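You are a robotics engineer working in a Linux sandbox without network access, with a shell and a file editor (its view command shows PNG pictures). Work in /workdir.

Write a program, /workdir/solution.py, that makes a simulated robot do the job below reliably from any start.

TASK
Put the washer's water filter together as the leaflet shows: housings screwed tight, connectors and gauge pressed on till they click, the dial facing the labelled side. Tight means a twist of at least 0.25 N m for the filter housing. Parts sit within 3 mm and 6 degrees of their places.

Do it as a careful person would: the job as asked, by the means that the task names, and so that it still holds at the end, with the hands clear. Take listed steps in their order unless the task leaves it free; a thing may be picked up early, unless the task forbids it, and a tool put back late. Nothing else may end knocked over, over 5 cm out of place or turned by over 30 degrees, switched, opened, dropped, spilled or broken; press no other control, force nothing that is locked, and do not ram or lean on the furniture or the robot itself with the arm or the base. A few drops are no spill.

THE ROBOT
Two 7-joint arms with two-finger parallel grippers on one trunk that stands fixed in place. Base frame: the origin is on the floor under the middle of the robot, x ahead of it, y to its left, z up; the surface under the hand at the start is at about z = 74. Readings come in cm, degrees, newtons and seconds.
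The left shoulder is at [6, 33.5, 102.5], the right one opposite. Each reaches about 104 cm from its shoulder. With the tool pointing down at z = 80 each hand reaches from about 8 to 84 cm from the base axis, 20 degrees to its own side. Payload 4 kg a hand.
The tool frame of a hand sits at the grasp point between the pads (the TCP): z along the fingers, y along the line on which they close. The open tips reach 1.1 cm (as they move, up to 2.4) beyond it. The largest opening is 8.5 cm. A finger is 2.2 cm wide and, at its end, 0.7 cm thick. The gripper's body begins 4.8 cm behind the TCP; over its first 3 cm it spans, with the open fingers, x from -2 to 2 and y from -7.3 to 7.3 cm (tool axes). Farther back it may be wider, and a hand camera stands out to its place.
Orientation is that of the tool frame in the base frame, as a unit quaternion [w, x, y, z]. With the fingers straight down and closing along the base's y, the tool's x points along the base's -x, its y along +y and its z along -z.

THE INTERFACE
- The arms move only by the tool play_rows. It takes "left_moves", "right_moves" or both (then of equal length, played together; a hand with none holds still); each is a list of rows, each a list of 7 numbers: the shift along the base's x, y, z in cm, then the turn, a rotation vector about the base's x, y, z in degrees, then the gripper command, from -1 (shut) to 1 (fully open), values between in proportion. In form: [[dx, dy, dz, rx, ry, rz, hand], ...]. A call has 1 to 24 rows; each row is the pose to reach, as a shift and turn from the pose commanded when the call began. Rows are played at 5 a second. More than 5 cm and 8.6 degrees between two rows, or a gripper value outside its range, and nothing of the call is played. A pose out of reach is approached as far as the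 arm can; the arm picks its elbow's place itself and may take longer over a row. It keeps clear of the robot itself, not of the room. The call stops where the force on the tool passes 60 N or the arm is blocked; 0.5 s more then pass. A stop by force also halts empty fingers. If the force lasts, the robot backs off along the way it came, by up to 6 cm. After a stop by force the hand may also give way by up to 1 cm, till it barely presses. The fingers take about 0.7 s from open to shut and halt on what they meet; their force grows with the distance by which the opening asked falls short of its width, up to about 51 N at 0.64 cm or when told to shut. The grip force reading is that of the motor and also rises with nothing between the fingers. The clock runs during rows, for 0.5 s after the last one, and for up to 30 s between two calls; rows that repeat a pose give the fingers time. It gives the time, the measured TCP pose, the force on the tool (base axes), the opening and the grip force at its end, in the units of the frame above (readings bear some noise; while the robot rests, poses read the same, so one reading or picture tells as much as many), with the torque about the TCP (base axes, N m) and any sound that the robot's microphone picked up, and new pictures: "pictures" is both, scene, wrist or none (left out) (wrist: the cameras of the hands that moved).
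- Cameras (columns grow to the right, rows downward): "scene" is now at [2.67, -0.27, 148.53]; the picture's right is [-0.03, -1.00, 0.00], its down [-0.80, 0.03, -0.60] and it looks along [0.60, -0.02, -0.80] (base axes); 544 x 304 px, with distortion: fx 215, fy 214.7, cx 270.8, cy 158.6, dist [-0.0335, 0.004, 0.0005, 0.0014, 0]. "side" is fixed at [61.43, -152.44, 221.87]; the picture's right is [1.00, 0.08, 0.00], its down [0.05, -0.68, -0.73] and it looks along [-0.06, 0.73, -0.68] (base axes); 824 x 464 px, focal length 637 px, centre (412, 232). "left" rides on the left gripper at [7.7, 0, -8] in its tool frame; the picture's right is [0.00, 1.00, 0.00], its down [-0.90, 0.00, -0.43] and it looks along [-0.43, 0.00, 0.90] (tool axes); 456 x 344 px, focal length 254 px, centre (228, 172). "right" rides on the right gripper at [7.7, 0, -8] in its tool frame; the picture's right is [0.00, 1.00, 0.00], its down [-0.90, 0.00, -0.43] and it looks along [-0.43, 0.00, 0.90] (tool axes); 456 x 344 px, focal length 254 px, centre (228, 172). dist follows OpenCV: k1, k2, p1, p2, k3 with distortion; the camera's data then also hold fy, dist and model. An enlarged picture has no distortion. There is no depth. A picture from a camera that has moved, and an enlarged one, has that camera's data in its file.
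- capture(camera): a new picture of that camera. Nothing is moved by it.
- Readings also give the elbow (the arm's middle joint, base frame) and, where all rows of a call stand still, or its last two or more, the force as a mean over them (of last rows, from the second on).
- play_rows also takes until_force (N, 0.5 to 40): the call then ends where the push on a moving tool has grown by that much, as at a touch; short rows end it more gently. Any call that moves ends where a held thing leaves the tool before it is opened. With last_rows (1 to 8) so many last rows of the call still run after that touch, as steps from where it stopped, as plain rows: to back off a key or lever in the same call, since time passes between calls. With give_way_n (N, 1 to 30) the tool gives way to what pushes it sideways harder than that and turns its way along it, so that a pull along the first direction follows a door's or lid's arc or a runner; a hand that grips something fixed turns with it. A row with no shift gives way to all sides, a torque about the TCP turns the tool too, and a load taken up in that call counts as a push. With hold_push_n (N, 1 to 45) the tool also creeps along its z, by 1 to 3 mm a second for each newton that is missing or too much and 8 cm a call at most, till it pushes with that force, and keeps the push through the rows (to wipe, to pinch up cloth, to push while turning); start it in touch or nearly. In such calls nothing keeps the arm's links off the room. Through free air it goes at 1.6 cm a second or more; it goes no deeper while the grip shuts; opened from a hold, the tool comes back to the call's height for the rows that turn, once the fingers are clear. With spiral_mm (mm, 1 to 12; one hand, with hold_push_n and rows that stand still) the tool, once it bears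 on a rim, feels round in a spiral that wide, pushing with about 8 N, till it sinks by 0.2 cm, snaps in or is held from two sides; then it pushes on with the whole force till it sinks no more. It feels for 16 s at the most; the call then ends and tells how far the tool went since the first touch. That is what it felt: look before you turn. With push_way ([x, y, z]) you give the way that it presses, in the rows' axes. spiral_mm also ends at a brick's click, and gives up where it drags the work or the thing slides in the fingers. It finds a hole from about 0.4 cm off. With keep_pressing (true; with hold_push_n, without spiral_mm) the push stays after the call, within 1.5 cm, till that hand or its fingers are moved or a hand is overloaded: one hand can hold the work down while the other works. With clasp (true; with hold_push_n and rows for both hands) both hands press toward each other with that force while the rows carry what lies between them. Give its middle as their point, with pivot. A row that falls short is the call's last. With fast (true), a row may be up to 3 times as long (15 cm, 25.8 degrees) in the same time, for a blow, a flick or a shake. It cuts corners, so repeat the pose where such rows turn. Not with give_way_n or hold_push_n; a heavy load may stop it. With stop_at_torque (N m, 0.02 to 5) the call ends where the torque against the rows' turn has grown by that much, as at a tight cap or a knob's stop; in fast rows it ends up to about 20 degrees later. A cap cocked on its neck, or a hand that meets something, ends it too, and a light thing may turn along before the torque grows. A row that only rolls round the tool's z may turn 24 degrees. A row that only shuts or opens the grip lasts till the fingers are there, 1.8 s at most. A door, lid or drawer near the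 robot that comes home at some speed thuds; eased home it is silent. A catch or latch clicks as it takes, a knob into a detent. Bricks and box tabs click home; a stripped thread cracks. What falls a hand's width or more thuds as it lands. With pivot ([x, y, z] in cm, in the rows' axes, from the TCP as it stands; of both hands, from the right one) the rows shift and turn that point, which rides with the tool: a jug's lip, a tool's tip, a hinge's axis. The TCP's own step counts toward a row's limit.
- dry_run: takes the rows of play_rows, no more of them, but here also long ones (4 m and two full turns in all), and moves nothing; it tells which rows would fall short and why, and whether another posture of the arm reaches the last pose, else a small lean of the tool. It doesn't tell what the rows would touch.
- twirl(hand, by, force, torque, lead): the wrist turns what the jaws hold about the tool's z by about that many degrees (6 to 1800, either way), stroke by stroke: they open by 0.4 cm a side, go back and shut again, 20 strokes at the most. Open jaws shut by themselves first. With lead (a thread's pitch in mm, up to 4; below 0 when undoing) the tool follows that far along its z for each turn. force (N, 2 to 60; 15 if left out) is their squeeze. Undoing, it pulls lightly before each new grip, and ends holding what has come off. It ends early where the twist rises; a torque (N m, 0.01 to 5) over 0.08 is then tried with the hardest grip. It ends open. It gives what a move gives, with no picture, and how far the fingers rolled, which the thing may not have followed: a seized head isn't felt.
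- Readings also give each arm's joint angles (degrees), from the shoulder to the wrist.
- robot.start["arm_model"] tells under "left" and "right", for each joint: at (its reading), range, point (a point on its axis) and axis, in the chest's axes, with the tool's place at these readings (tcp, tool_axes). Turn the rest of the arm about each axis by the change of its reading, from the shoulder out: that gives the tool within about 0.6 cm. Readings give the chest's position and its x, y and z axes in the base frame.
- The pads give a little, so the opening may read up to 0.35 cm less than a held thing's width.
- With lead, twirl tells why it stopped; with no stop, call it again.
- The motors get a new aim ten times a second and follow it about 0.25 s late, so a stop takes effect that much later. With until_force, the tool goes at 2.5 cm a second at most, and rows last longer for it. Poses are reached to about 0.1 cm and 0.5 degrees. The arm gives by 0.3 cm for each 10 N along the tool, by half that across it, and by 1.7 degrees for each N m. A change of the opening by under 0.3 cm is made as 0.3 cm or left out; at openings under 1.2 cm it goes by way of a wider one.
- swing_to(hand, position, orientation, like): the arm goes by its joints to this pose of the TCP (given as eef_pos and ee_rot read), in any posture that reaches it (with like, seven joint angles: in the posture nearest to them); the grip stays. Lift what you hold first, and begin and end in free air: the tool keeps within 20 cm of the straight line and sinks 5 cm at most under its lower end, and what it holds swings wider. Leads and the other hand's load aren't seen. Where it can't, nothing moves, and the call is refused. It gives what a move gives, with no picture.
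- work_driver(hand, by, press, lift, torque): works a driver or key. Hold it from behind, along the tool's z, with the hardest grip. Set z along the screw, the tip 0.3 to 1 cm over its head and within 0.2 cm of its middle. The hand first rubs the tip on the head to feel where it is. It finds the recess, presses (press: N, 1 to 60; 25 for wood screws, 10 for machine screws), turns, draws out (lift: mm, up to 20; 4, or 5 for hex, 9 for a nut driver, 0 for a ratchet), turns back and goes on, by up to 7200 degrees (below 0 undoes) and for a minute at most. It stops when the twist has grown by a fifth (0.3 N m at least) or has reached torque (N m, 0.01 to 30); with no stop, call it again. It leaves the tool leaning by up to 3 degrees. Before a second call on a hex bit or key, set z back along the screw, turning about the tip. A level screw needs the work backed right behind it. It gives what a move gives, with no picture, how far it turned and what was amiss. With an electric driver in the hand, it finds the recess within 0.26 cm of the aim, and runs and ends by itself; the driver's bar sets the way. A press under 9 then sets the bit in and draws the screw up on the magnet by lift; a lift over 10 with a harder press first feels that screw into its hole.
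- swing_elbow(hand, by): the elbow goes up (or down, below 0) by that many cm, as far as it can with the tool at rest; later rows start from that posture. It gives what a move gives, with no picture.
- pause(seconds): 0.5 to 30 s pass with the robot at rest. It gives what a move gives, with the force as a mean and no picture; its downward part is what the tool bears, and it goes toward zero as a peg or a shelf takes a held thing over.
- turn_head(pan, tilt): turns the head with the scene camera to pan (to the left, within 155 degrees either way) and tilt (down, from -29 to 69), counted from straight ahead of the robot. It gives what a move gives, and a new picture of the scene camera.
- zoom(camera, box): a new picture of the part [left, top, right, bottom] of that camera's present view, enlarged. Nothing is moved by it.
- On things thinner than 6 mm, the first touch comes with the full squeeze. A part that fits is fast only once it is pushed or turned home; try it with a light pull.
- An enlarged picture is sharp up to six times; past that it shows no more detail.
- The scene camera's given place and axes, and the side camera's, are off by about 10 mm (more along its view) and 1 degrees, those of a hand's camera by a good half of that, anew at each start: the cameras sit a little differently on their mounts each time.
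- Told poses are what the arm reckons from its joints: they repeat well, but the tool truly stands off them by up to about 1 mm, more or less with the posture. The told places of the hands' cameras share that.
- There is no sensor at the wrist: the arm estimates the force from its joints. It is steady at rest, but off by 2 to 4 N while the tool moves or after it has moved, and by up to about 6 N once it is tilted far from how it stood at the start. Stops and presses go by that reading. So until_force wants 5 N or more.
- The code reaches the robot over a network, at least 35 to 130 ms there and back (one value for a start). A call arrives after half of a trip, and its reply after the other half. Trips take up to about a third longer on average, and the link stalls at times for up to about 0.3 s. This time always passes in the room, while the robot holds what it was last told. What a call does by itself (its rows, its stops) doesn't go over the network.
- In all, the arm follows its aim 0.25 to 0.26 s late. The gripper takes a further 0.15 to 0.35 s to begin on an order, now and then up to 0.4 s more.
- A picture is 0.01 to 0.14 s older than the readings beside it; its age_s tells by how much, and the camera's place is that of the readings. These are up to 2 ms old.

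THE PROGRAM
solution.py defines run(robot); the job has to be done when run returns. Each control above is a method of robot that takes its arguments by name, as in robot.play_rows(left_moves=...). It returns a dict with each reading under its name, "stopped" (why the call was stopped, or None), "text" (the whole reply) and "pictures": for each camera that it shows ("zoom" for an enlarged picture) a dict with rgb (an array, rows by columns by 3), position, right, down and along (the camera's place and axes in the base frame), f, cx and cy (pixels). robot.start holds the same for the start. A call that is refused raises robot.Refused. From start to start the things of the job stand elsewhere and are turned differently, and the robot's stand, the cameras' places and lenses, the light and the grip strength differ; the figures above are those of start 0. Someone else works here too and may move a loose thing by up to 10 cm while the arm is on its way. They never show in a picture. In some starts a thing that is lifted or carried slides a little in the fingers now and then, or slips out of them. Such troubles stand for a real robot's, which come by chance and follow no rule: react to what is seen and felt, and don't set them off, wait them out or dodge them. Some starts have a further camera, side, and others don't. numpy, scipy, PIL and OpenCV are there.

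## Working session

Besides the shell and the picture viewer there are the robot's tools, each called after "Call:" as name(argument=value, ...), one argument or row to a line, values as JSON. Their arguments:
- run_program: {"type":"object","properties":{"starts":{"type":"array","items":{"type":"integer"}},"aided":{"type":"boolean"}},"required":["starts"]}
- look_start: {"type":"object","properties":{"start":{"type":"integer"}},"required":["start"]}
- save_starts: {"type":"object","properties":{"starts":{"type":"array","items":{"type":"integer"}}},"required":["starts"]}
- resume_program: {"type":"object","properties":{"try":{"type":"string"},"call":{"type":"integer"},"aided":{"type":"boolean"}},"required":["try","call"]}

Start 0 reads:
time_s: 0.0
left_eef_pos: [52.83, 12.5, 102.34]
left_ee_rot: [0.0, 0.002, 1.0, 0.001]
left_force: [0.0, 0.0, 0.0]
left_wrist_torque: [0.0, 0.0, 0.0]
left_width: 8.51
left_gripper_force: 0.0
left_joint angles: [3.8, 33.3, -36.1, 71.2, 19.2, 81.4, 142.0]
left_elbow: [28.8, 32.12, 137.91]
right_eef_pos: [49.23, -23.09, 104.42]
right_ee_rot: [0.001, 0.0, 1.0, 0.0]
right_force: [0.0, 0.0, 0.0]
right_wrist_torque: [0.0, 0.0, 0.0]
right_width: 8.51
right_gripper_force: 0.2
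right_joint angles: [-26.1, 32.4, -66.1, 82.4, 29.6, 83.9, 140.4]
right_elbow: [25.39, -43.51, 138.3]
chest position: [0.0, -0.02, 102.48]
chest axes: [[1.0, 0.0004, 0.0], [-0.0004, 1.0, 0.0], [0.0, 0.0, 1.0]]
head pan, tilt: [-1.9, 53.4]
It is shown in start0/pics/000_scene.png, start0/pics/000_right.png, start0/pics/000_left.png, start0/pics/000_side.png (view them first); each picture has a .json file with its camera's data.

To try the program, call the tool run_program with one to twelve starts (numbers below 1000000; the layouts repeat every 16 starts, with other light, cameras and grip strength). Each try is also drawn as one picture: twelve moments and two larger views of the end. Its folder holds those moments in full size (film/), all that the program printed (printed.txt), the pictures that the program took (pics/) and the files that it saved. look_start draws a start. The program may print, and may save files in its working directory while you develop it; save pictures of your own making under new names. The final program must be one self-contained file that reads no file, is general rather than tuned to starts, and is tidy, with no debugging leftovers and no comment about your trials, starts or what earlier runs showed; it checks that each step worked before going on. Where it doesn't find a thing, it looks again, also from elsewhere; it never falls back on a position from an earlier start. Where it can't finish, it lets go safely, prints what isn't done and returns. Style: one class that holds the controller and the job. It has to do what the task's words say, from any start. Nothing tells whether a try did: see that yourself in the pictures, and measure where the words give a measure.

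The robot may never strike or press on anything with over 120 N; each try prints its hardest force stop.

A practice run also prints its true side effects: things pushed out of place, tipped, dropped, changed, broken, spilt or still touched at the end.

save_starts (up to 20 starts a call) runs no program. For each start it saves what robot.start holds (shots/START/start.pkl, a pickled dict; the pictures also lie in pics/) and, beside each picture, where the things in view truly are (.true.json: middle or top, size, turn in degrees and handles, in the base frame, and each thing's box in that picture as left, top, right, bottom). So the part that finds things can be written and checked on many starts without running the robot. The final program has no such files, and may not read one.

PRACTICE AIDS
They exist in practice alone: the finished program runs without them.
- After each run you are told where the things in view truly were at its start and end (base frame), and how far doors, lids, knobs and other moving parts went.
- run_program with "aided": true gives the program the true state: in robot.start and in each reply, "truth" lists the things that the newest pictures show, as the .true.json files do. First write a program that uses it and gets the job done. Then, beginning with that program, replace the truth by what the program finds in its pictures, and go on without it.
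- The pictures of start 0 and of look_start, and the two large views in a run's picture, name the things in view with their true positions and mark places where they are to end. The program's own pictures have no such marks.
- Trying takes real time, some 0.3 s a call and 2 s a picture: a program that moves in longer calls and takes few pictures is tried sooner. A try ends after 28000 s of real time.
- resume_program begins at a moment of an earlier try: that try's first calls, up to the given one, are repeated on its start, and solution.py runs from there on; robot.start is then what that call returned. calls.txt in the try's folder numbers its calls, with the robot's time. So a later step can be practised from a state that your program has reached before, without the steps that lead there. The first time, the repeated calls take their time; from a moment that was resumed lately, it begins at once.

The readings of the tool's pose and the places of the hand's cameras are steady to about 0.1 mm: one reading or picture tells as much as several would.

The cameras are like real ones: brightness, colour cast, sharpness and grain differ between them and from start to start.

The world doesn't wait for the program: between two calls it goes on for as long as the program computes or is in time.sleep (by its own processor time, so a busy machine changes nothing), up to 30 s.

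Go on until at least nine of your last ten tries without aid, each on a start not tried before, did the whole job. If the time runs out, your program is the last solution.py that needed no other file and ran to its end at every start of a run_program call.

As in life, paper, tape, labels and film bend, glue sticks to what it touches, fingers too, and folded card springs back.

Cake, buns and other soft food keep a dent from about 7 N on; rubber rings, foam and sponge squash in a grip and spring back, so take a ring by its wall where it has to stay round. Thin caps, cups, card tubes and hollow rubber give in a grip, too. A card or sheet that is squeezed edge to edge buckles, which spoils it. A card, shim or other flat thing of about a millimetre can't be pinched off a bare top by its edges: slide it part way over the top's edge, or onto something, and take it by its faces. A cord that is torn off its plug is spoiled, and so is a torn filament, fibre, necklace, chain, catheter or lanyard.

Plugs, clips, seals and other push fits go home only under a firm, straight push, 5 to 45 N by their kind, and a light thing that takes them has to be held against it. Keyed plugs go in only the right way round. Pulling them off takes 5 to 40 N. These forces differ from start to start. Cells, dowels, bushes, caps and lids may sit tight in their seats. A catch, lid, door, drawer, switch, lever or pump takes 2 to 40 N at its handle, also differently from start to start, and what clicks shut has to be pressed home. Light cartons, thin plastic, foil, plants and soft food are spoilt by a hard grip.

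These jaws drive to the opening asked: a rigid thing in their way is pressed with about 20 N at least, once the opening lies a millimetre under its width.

```bash
cd /workdir; ls -laR . | head -50; for f in start0/pics/*.json; do echo $f; cat $f; echo; done; nproc; free -g; python3 -V; pip list 2>/dev/null | head -60
```

```text
.:
total 16
drwxr-xr-x  4 agent agent 4096 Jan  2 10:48 .
drwxr-xr-x 22 root  root  4096 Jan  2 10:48 ..
drwxr-xr-x  2 agent agent 4096 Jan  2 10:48 pics
drwxr-xr-x  3 agent agent 4096 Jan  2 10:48 start0

./pics:
total 8
drwxr-xr-x 2 agent agent 4096 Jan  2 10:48 .
drwxr-xr-x 4 agent agent 4096 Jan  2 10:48 ..

./start0:
total 12
drwxr-xr-x 3 agent agent 4096 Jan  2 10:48 .
drwxr-xr-x 4 agent agent 4096 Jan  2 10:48 ..
drwxr-xr-x 2 agent agent 4096 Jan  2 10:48 pics

./start0/pics:
total 1320
drwxr-xr-x 2 agent agent   4096 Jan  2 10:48 .
drwxr-xr-x 3 agent agent   4096 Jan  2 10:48 ..
-rw-r--r-- 1 agent agent    193 Jan  1  1970 000_left.json
-rw-r--r-- 1 agent agent 205075 Jan  1  1970 000_left.png
-rw-r--r-- 1 agent agent    195 Jan  1  1970 000_right.json
-rw-r--r-- 1 agent agent 214683 Jan  1  1970 000_right.png
-rw-r--r-- 1 agent agent    273 Jan  1  1970 000_scene.json
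-rw-r--r-- 1 agent agent 232155 Jan  1  1970 000_scene.png
-rw-r--r-- 1 agent agent    196 Jan  1  1970 000_side.json
-rw-r--r-- 1 agent agent 666149 Jan  1  1970 000_side.png
start0/pics/000_left.json
{"position": [45.13, 12.54, 110.27], "right": [0.0039, 1.0, 0.0024], "down": [0.9024, -0.0046, 0.4308], "along": [0.4308, 0.0006, -0.9024], "f": 253.7, "cx": 228.0, "cy": 172.0, "age_s": 0.019}
start0/pics/000_right.json
{"position": [41.47, -23.22, 112.37], "right": [0.0011, 1.0, 0.0003], "down": [0.9017, -0.0011, 0.4323], "along": [0.4323, -0.0002, -0.9017], "f": 253.7, "cx": 228.0, "cy": 172.0, "age_s": 0.049}
start0/pics/000_scene.json
{"position": [2.67, -0.27, 148.53], "right": [-0.0322, -0.9995, 0.0], "down": [-0.8028, 0.0259, -0.5957], "along": [0.5954, -0.0192, -0.8032], "f": 215.0, "cx": 270.8, "cy": 158.6, "fy": 214.7, "dist": [-0.0335, 0.004, 0.0005, 0.0014, 0], "model": "radial", "age_s": 0.051}
start0/pics/000_side.json
{"position": [61.43, -152.44, 221.87], "right": [0.997, 0.0769, 0.0], "down": [0.0524, -0.6798, -0.7315], "along": [-0.0562, 0.7293, -0.6818], "f": 637.4, "cx": 412.0, "cy": 232.0, "age_s": 0.075}
2
               total        used        free      shared  buff/cache   available
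Mem:               3           0           3           0           0           3
Swap:              0           0           0
Python 3.13.15
```

View /workdir/start0/pics/000_scene.png

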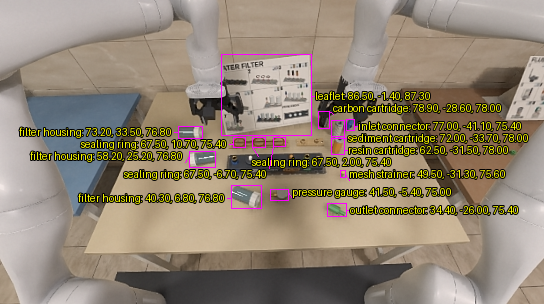

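View /workdir/start0/pics/000_right.png

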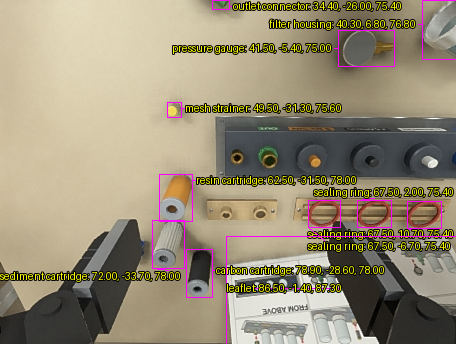

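View /workdir/start0/pics/000_left.png

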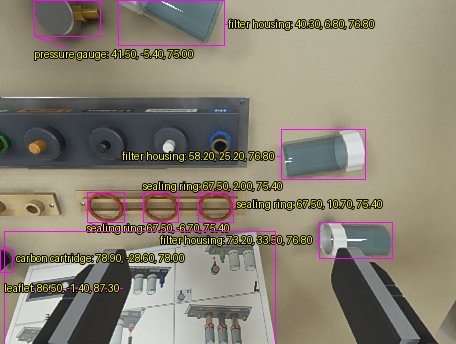

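View /workdir/start0/pics/000_side.png

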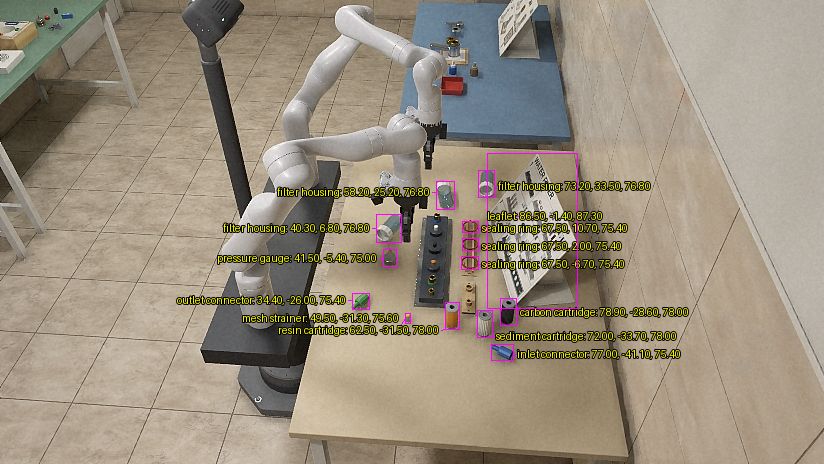

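Call:
save_starts(
  starts=[0,1,2,3,4,5,6,7,8,9,10,11,12,13,14,15],
)

```text
shots/0: start.pkl, pics/000_scene.true.json, pics/000_right.true.json, pics/000_left.true.json, pics/000_side.true.json
shots/1: start.pkl, pics/000_scene.true.json, pics/000_right.true.json, pics/000_left.true.json, pics/000_side.true.json
shots/2: start.pkl, pics/000_scene.true.json, pics/000_right.true.json, pics/000_left.true.json
shots/3: start.pkl, pics/000_scene.true.json, pics/000_right.true.json, pics/000_left.true.json, pics/000_side.true.json
shots/4: start.pkl, pics/000_scene.true.json, pics/000_right.true.json, pics/000_left.true.json
shots/5: start.pkl, pics/000_scene.true.json, pics/000_right.true.json, pics/000_left.true.json, pics/000_side.true.json
shots/6: start.pkl, pics/000_scene.true.json, pics/000_right.true.json, pics/000_left.true.json, pics/000_side.true.json
shots/7: start.pkl, pics/000_scene.true.json, pics/000_right.true.json, pics/000_left.true.json
shots/8: start.pkl, pics/000_scene.true.json, pics/000_right.true.json, pics/000_left.true.json
shots/9: start.pkl, pics/000_scene.true.json, pics/000_right.true.json, pics/000_left.true.json, pics/000_side.true.json
shots/10: start.pkl, pics/000_scene.true.json, pics/000_right.true.json, pics/000_left.true.json
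shots/11: start.pkl, pics/000_scene.true.json, pics/000_right.true.json, pics/000_left.true.json, pics/000_side.true.json
shots/12: start.pkl, pics/000_scene.true.json, pics/000_right.true.json, pics/000_left.true.json
shots/13: start.pkl, pics/000_scene.true.json, pics/000_right.true.json, pics/000_left.true.json
shots/14: start.pkl, pics/000_scene.true.json, pics/000_right.true.json, pics/000_left.true.json
shots/15: start.pkl, pics/000_scene.true.json, pics/000_right.true.json, pics/000_left.true.json, pics/000_side.true.json
```

```bash
cd /workdir; python3 -c "
import numpy, scipy, cv2, PIL
print(numpy.__version__, scipy.__version__, cv2.__version__, PIL.__version__)
"; python3 -c "import torch" ; python3 -c "import sklearn"; python3 -c "import matplotlib"; which gcc g++ cc clang; ls shots/0 shots/0/pics; cat shots/0/pics/*scene*.true.json
```

```text
2.3.5 1.16.1 4.12.0 12.3.0
shots/0:
pics
start.pkl

shots/0/pics:
000_left.json
000_left.png
000_left.true.json
000_right.json
000_right.png
000_right.true.json
000_scene.json
000_scene.png
000_scene.true.json
000_side.json
000_side.png
000_side.true.json
{"time_s": 0.0, "things": [{"name": "sealing ring", "centre": [67.5, 10.7, 75.4], "size": [5.5, 5.5, 0.5], "yaw": -90.0, "tilt": 0, "foot_top_z": [75.2, 75.7], "box": [233, 137, 245, 147]}, {"name": "sediment cartridge", "centre": [72.0, -33.7, 78.0], "size": [3.8, 3.8, 8.0], "yaw": 159.0, "tilt": 0, "foot_top_z": [74.0, 82.0], "box": [331, 120, 344, 138]}, {"name": "sealing ring", "centre": [67.5, 2.0, 75.4], "size": [5.5, 5.5, 0.5], "yaw": -90.0, "tilt": 0, "foot_top_z": [75.2, 75.7], "box": [252, 137, 265, 147]}, {"name": "carbon cartridge", "centre": [78.9, -28.6, 78.0], "size": [3.8, 3.8, 8.0], "yaw": -29.0, "tilt": 0, "foot_top_z": [74.0, 82.0], "box": [318, 111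, 329, 128]}, {"name": "sealing ring", "centre": [67.5, -6.7, 75.4], "size": [5.5, 5.5, 0.5], "yaw": -90.0, "tilt": 0, "foot_top_z": [75.2, 75.7], "box": [273, 137, 285, 146]}, {"name": "resin cartridge", "centre": [62.5, -31.5, 78.0], "size": [3.8, 3.8, 8.0], "yaw": -56.0, "tilt": 0, "foot_top_z": [74.0, 82.0], "box": [331, 136, 344, 154]}, {"name": "mesh strainer", "centre": [49.5, -31.3, 75.6], "size": [1.4, 1.4, 3.2], "yaw": 34.0, "tilt": 0, "foot_top_z": [74.0, 77.2], "box": [340, 170, 345, 177]}, {"name": "filter housing", "centre": [40.3, 6.8, 76.8], "size": [5.7, 5.7, 9.7], "yaw": 65.0, "tilt": 92, "foot_top_z": [73.7, 79.8], "box": [231, 185, 261, 208]}, {"name": "filter housing", "centre": [58.2, 25.2, 76.8], "size": [5.7, 5.7, 9.7], "yaw": -79.0, "tilt": 92, "foot_top_z": [73.7, 79.8], "box": [189, 151, 215, 167]}, {"name": "filter housing", "centre": [73.2, 33.5, 76.8], "size": [5.7, 5.7, 9.7], "yaw": 87.0, "tilt": 92, "foot_top_z": [73.7, 79.8], "box": [178, 126, 202, 138]}, {"name": "inlet connector", "centre": [77.0, -41.1, 75.4], "size": [2.8, 2.8, 6.0], "yaw": 151.0, "tilt": 90, "foot_top_z": [74.0, 76.8], "box": [346, 119, 354, 130]}, {"name": "outlet connector", "centre": [34.4, -26.0, 75.4], "size": [2.8, 2.8, 6.0], "yaw": -124.0, "tilt": 90, "foot_top_z": [74.0, 76.8], "box": [327, 203, 346, 216]}, {"name": "pressure gauge", "centre": [41.5, -5.4, 75.0], "size": [4.2, 2.0, 6.7], "yaw": 3.0, "tilt": 90, "foot_top_z": [74.0, 76.0], "box": [270, 189, 288, 200]}, {"name": "leaflet", "centre": [86.5, -1.4, 87.3], "size": [42.0, 19.3, 26.5], "yaw": -79.0, "tilt": 0, "foot_top_z": [74.0, 100.5], "box": [221, 54, 311, 135]}]}Traceback (most recent call last):
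  File "<string>", line 1, in <module>
    import torch
ModuleNotFoundError: No module named 'torch'
Traceback (most recent call last):
  File "<string>", line 1, in <module>
    import sklearn
ModuleNotFoundError: No module named 'sklearn'
Traceback (most recent call last):
  File "<string>", line 1, in <module>
    import matplotlib
ModuleNotFoundError: No module named 'matplotlib'
which: no gcc in (/usr/local/sbin:/usr/local/bin:/usr/sbin:/usr/bin:/sbin:/bin)
which: no g++ in (/usr/local/sbin:/usr/local/bin:/usr/sbin:/usr/bin:/sbin:/bin)
which: no cc in (/usr/local/sbin:/usr/local/bin:/usr/sbin:/usr/bin:/sbin:/bin)
which: no clang in (/usr/local/sbin:/usr/local/bin:/usr/sbin:/usr/bin:/sbin:/bin)
```

```bash
cd /workdir; cat > solution.py <<'EOF'
from PIL import Image
def run(robot):
    def save(r, name, key="zoom"):
        p = r["pictures"][key]
        Image.fromarray(p["rgb"]).save(name)
        print(name, p["rgb"].shape, {k: v for k, v in p.items() if k != "rgb"})
    print({k: v for k, v in robot.start.items() if k not in ("pictures",)})
    print(dir(robot))
    r = robot.zoom(camera="scene", box=[215, 50, 315, 140]); save(r, "z_leaf.png")
    print(r)
    r = robot.zoom(camera="scene", box=[215, 50, 270, 95]); save(r, "z_leaf1.png")
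    r = robot.zoom(camera="scene", box=[260, 50, 315, 95]); save(r, "z_leaf2.png")
    r = robot.zoom(camera="scene", box=[215, 92, 270, 137]); save(r, "z_leaf3.png")
    r = robot.zoom(camera="scene", box=[260, 92, 315, 137]); save(r, "z_leaf4.png")
    r = robot.zoom(camera="scene", box=[220, 130, 340, 185]); save(r, "z_mani.png")
    r = robot.zoom(camera="right", box=[210, 105, 340, 230]); save(r, "z_r1.png")
    r = robot.zoom(camera="right", box=[326, 105, 456, 230]); save(r, "z_r2.png")
    r = robot.zoom(camera="left", box=[130, 90, 260, 230]); save(r, "z_l1.png")
    r = robot.zoom(camera="left", box=[270, 110, 400, 270]); save(r, "z_l2.png")
    r = robot.zoom(camera="side", box=[370, 180, 520, 340]); save(r, "z_s1.png")
EOF
python3 - <<'EOF'
import pickle
s=pickle.load(open('/workdir/shots/0/start.pkl','rb'))
print({k:v for k,v in s.items() if k!='pictures'})
EOF
```

```text
{'stopped': None, 'text': 'time_s: 0.0\nleft_eef_pos: [52.83, 12.5, 102.34]\nleft_ee_rot: [0.0, 0.002, 1.0, 0.001]\nleft_force: [0.0, 0.0, 0.0]\nleft_wrist_torque: [0.0, 0.0, 0.0]\nleft_width: 8.51\nleft_gripper_force: 0.0\nleft_joint angles: [3.8, 33.3, -36.1, 71.2, 19.2, 81.4, 142.0]\nleft_elbow: [28.8, 32.12, 137.91]\nright_eef_pos: [49.23, -23.09, 104.42]\nright_ee_rot: [0.001, 0.0, 1.0, 0.0]\nright_force: [0.0, 0.0, 0.0]\nright_wrist_torque: [0.0, 0.0, 0.0]\nright_width: 8.51\nright_gripper_force: 0.2\nright_joint angles: [-26.1, 32.4, -66.1, 82.4, 29.6, 83.9, 140.4]\nright_elbow: [25.39, -43.51, 138.3]\nchest position: [0.0, -0.02, 102.48]\nchest axes: [[1.0, 0.0004, 0.0], [-0.0004, 1.0, 0.0], [0.0, 0.0, 1.0]]\nhead pan, tilt: [-1.9, 53.4]', 'time_s': 0.0, 'left_eef_pos': [52.83, 12.5, 102.34], 'left_ee_rot': [0.0, 0.002, 1.0, 0.001], 'left_force': [0.0, 0.0, 0.0], 'left_wrist_torque':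 [0.0, 0.0, 0.0], 'left_width': 8.51, 'left_gripper_force': 0.0, 'left_joint angles': [3.8, 33.3, -36.1, 71.2, 19.2, 81.4, 142.0], 'left_elbow': [28.8, 32.12, 137.91], 'right_eef_pos': [49.23, -23.09, 104.42], 'right_ee_rot': [0.001, 0.0, 1.0, 0.0], 'right_force': [0.0, 0.0, 0.0], 'right_wrist_torque': [0.0, 0.0, 0.0], 'right_width': 8.51, 'right_gripper_force': 0.2, 'right_joint angles': [-26.1, 32.4, -66.1, 82.4, 29.6, 83.9, 140.4], 'right_elbow': [25.39, -43.51, 138.3], 'chest position': [0.0, -0.02, 102.48], 'chest axes': [[1.0, 0.0004, 0.0], [-0.0004, 1.0, 0.0], [0.0, 0.0, 1.0]], 'head pan, tilt': [-1.9, 53.4], 'arm_model': {'left': {'at': [3.84, 33.3, -36.11, 71.24, 19.23, 81.39, 141.97], 'range': [[-175.0, 175.0], [-126.0, 126.0], [-175.0, 175.0], [2.0, 145.0], [-175.0, 175.0], [-117.0, 117.0], [-175.0, 175.0]], 'point': [[6.0, 33.0, -12.84], [6.04, 33.54, 0.0], [17.6, 33.4, 17.58], [28.78, 32.13, 35.37], [44.62, 18.9, 32.43], [52.84, 12.41, 30.82], [52.83, 12.44, 14.08]], 'axis': [[0.0, 0.0, -1.0], [0.0669, 0.9978, 0.0], [0.5478, -0.0367, 0.8358], [0.5455, 0.7731, -0.3236], [0.7768, -0.6114, -0.1513], [0.6187, 0.7856, 0.0021], [0.0001, 0.0026, -1.0]], 'slides': [False, False, False, False, False, False, False], 'tcp': [52.83, 12.47, -0.13], 'tool_axes': [[-1.0, 0.0034, -0.0001], [0.0034, 1.0, 0.0026], [0.0001, 0.0026, -1.0]]}, 'right': {'at': [-26.1, 32.41, -66.1, 82.43, 29.56, 83.93, 140.38], 'range': [[-175.0, 175.0], [-126.0, 126.0], [-175.0, 175.0], [2.0, 145.0], [-175.0, 175.0], [-117.0, 117.0], [-175.0, 175.0]], 'point': [[6.0, -33.0, -12.84], [5.76, -33.48, 0.0], [15.61, -39.02, 17.76], [25.41, -43.53, 35.83], [41.06, -29.88, 33.98], [49.17, -23.15, 32.88], [49.19, -23.13, 16.13]], 'axis': [[0.0, 0.0, 1.0], [0.44, 0.898, 0.0], [-0.4813, 0.2358, -0.8442], [-0.5148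, 0.7035, 0.49], [-0.7667, -0.6335, 0.104], [-0.637, 0.7708, -0.0008], [-0.0019, -0.0005, 1.0]], 'slides': [False, False, False, False, False, False, False], 'tcp': [49.22, -23.12, 1.93], 'tool_axes': [[-1.0, 0.0009, -0.0019], [0.0009, 1.0, 0.0005], [0.0019, 0.0005, -1.0]]}}}
```

Call:
run_program(
  starts=[0],
  aided=true,
)

```text
start 0: the program ran to its end; ended at 2 s after 11 calls; force stops 0; side effects: none; picture: runs/002_start0/film.png
truly, at the start (base frame, cm): sealing ring middle [67.5, 10.7, 75.4], turned -90.0 degrees; sediment cartridge middle [72.0, -33.7, 78.0], turned 159.0 degrees; sealing ring middle [67.5, 2.0, 75.4], turned -90.0 degrees; carbon cartridge middle [78.9, -28.6, 78.0], turned -29.0 degrees; sealing ring middle [67.5, -6.7, 75.4], turned -90.0 degrees; resin cartridge middle [62.5, -31.5, 78.0], turned -56.0 degrees; mesh strainer middle [49.5, -31.3, 75.6], turned 34.0 degrees; filter housing middle [40.3, 6.8, 76.8], turned 65.0 degrees; filter housing middle [58.2, 25.2, 76.8], turned -79.0 degrees; filter housing middle [73.2, 33.5, 76.8], turned 87.0 degrees; inlet connector middle [77.0, -41.1, 75.4], turned 151.0 degrees; outlet connector middle [34.4, -26.0, 75.4], turned -124.0 degrees; pressure gauge middle [41.5, -5.4, 75.0], turned 3.0 degrees; leaflet middle [86.5, -1.4, 87.3], turned -79.0 degrees
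truly, at the end (base frame, cm): sealing ring middle [67.5, 10.7, 75.4], turned -90.0 degrees; sediment cartridge middle [72.0, -33.7, 78.0], turned 159.0 degrees; sealing ring middle [67.5, 2.0, 75.4], turned -90.0 degrees; carbon cartridge middle [78.9, -28.6, 78.0], turned -29.0 degrees; sealing ring middle [67.5, -6.7, 75.4], turned -90.0 degrees; resin cartridge middle [62.5, -31.5, 78.0], turned -56.0 degrees; mesh strainer middle [49.5, -31.3, 75.6], turned 34.0 degrees; filter housing middle [40.3, 6.8, 76.8], turned 65.0 degrees; filter housing middle [58.2, 25.2, 76.8], turned -79.0 degrees; filter housing middle [73.2, 33.5, 76.8], turned 87.0 degrees; inlet connector middle [77.0, -41.1, 75.4], turned 151.0 degrees; outlet connector middle [34.4, -26.0, 75.4], turned -124.0 degrees; pressure gauge middle [41.5, -5.4, 75.0], turned 3.0 degrees; leaflet middle [86.5, -1.4, 87.3], turned -79.0 degrees
down': array([-0.8028,  0.0262, -0.5957]), 'along': array([ 0.5954, -0.0195, -0.8032]), 'f': 1429.6, 'cx': 462.5, 'cy': 732.0, 'age_s': 0.026}
z_leaf2.png (307, 544, 3) {'position': array([  2.67,  -0.27, 148.53]), 'right': array([-0.0327, -0.9995,  0.    ]), 'down': array([-0.8028,  0.0262, -0.5957]), 'along': array([ 0.5954, -0.0195, -0.8032]), 'f': 1437.8, 'cx': 159.7, 'cy': 734.5, 'age_s': 0.022}
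z_leaf3.png (307, 544, 3) {'position': array([  2.67,  -0.27, 148.53]), 'right': array([-0.0326, -0.9995,  0.    ]), 'down': array([-0.8028,  0.0262, -0.5957]), 'along': array([ 0.5954, -0.0194, -0.8032]), 'f': 1449.0, 'cx': 464.0, 'cy': 452.6, 'age_s': 0.048}
z_leaf4.png (307, 544, 3) {'position': array([  2.67,  -0.27, 148.53]), 'right': array([-0.0326, -0.9995,  0.    ]), 'down': array([-0.8028,  0.0262, -0.5957]), 'along': array([ 0.5954, -0.0194, -0.8032]), 'f': 1454.6, 'cx': 158.7, 'cy': 453.2, 'age_s': 0.041}
z_mani.png (307, 544, 3) {'position': array([  2.67,  -0.27, 148.53]), 'right': array([-0.0326, -0.9995,  0.    ]), 'down': array([-0.8028,  0.0262, -0.5957]), 'along': array([ 0.5954, -0.0194, -0.8032]), 'f': 971.7, 'cx': 230.3, 'cy': 158.7, 'age_s': 0.047}
z_r1.png (344, 456, 3) {'position': array([ 41.46, -23.24, 112.36]), 'right': array([1.5e-03, 1.0e+00, 3.0e-04]), 'down': array([ 0.9017, -0.0015,  0.4323]), 'along': array([ 4.323e-01, -3.000e-04, -9.017e-01]), 'f': 698.0, 'cx': 98.7, 'cy': 184.4, 'age_s': 0.048}
z_r2.png (344, 456, 3) {'position': array([ 41.46, -23.24, 112.37]), 'right': array([1.5e-03, 1.0e+00, 3.0e-04]), 'down': array([ 0.9017, -0.0014,  0.4323]), 'along': array([ 4.323e-01, -4.000e-04, -9.017e-01]), 'f': 698.0, 'cx': -171.5, 'cy': 184.4, 'age_s': 0.017}
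z_l1.png (344, 456, 3) {'position': array([ 45.14,  12.54, 110.26]), 'right': array([0.0039, 1.    , 0.0024]), 'down': array([ 0.9025, -0.0046,  0.4307]), 'along': array([ 4.307e-01,  6.000e-04, -9.025e-01]), 'f': 623.3, 'cx': 309.1, 'cy': 201.5, 'age_s': 0.036}
z_l2.png (344, 456, 3) {'position': array([ 45.14,  12.55, 110.26]), 'right': array([0.0037, 1.    , 0.0024]), 'down': array([ 0.9025, -0.0045,  0.4307]), 'along': array([ 4.307e-01,  6.000e-04, -9.025e-01]), 'f': 545.4, 'cx': -2.0, 'cy': 133.3, 'age_s': 0.029}
z_s1.png (464, 824, 3) {'position': array([  61.43, -152.44,  221.87]), 'right': array([0.997 , 0.0769, 0.    ]), 'down': array([ 0.0524, -0.6798, -0.7315]), 'along': array([-0.0562,  0.7293, -0.6818]), 'f': 1848.5, 'cx': 316.3, 'cy': 150.8, 'age_s': 0.088}
```

```bash
cd /workdir; ls -R runs/002_start0; head -c 3000 runs/002_start0/printed.txt | tail -c 100; grep -n "Refused\|dry_run" runs/002_start0/printed.txt | head
```

```text
runs/002_start0:
calls.txt
film
film.png
pics
printed.txt
solution.py
z_l1.png
z_l2.png
z_leaf.png
z_leaf1.png
z_leaf2.png
z_leaf3.png
z_leaf4.png
z_mani.png
z_r1.png
z_r2.png
z_s1.png

runs/002_start0/film:
00_0s.png
01_0s.png
02_0s.png
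03_0s.png
04_0s.png
05_0s.png
06_2s.png
07_2s.png
08_2s.png
09_2s.png
10_2s.png
11_2s.png

runs/002_start0/pics:
000_left.json
000_left.png
000_right.json
000_right.png
000_scene.json
000_scene.png
000_side.json
000_side.png
001_zoom.json
001_zoom.png
002_zoom.json
002_zoom.png
003_zoom.json
003_zoom.png
004_zoom.json
004_zoom.png
005_zoom.json
005_zoom.png
006_zoom.json
006_zoom.png
007_zoom.json
007_zoom.png
008_zoom.json
008_zoom.png
009_zoom.json
009_zoom.png
010_zoom.json
010_zoom.png
011_zoom.json
011_zoom.png
{'name': 'inlet connector', 'centre': [77.0, -41.1, 75.4], 'size': [2.8, 2.8, 6.0], 'yaw': 151.0, 't2:['Refused', '__class__', '__copy__', '__deepcopy__', '__delattr__', '__dict__', '__dir__', '__doc__', '__eq__', '__firstlineno__', '__format__', '__ge__', '__getattr__', '__getattribute__', '__getstate__', '__gt__', '__hash__', '__init__', '__init_subclass__', '__le__', '__lt__', '__module__', '__ne__', '__new__', '__reduce__', '__reduce_ex__', '__repr__', '__setattr__', '__sizeof__', '__static_attributes__', '__str__', '__subclasshook__', '__weakref__', '_answer', '_n', 'start']
```

View /workdir/runs/002_start0/z_leaf.png

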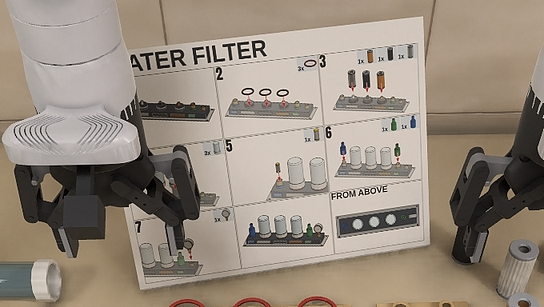

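```bash
cd /workdir; mkdir -p tools view; cat > tools/tile.py <<'EOF'
import sys, numpy as np
from PIL import Image, ImageDraw
def tile(files, out, cols=2, scale=1.0, label=True):
    ims=[Image.open(f).convert('RGB') if isinstance(f,str) else Image.fromarray(f) for f in files]
    ims=[i.resize((int(i.width*scale),int(i.height*scale)),Image.LANCZOS) for i in ims]
    w=max(i.width for i in ims);h=max(i.height for i in ims)
    rows=(len(ims)+cols-1)//cols
    o=Image.new('RGB',(w*cols,h*rows))
    for k,i in enumerate(ims):
        if label and isinstance(files[k],str):
            ImageDraw.Draw(i).text((2,2),files[k].split('/')[-1] if label is True else files[k],fill=(255,0,255))
        o.paste(i,((k%cols)*w,(k//cols)*h))
    o.save(out)
if __name__=='__main__':
    tile(sys.argv[4:],sys.argv[1],int(sys.argv[2]),float(sys.argv[3]))
EOF
R=runs/002_start0; python3 tools/tile.py view/a.png 2 1.5 $R/z_leaf1.png $R/z_leaf2.png $R/z_leaf3.png $R/z_leaf4.png; python3 tools/tile.py view/b.png 2 1.5 $R/z_r1.png $R/z_r2.png $R/z_l1.png $R/z_l2.png
```

```text
(no output)
```

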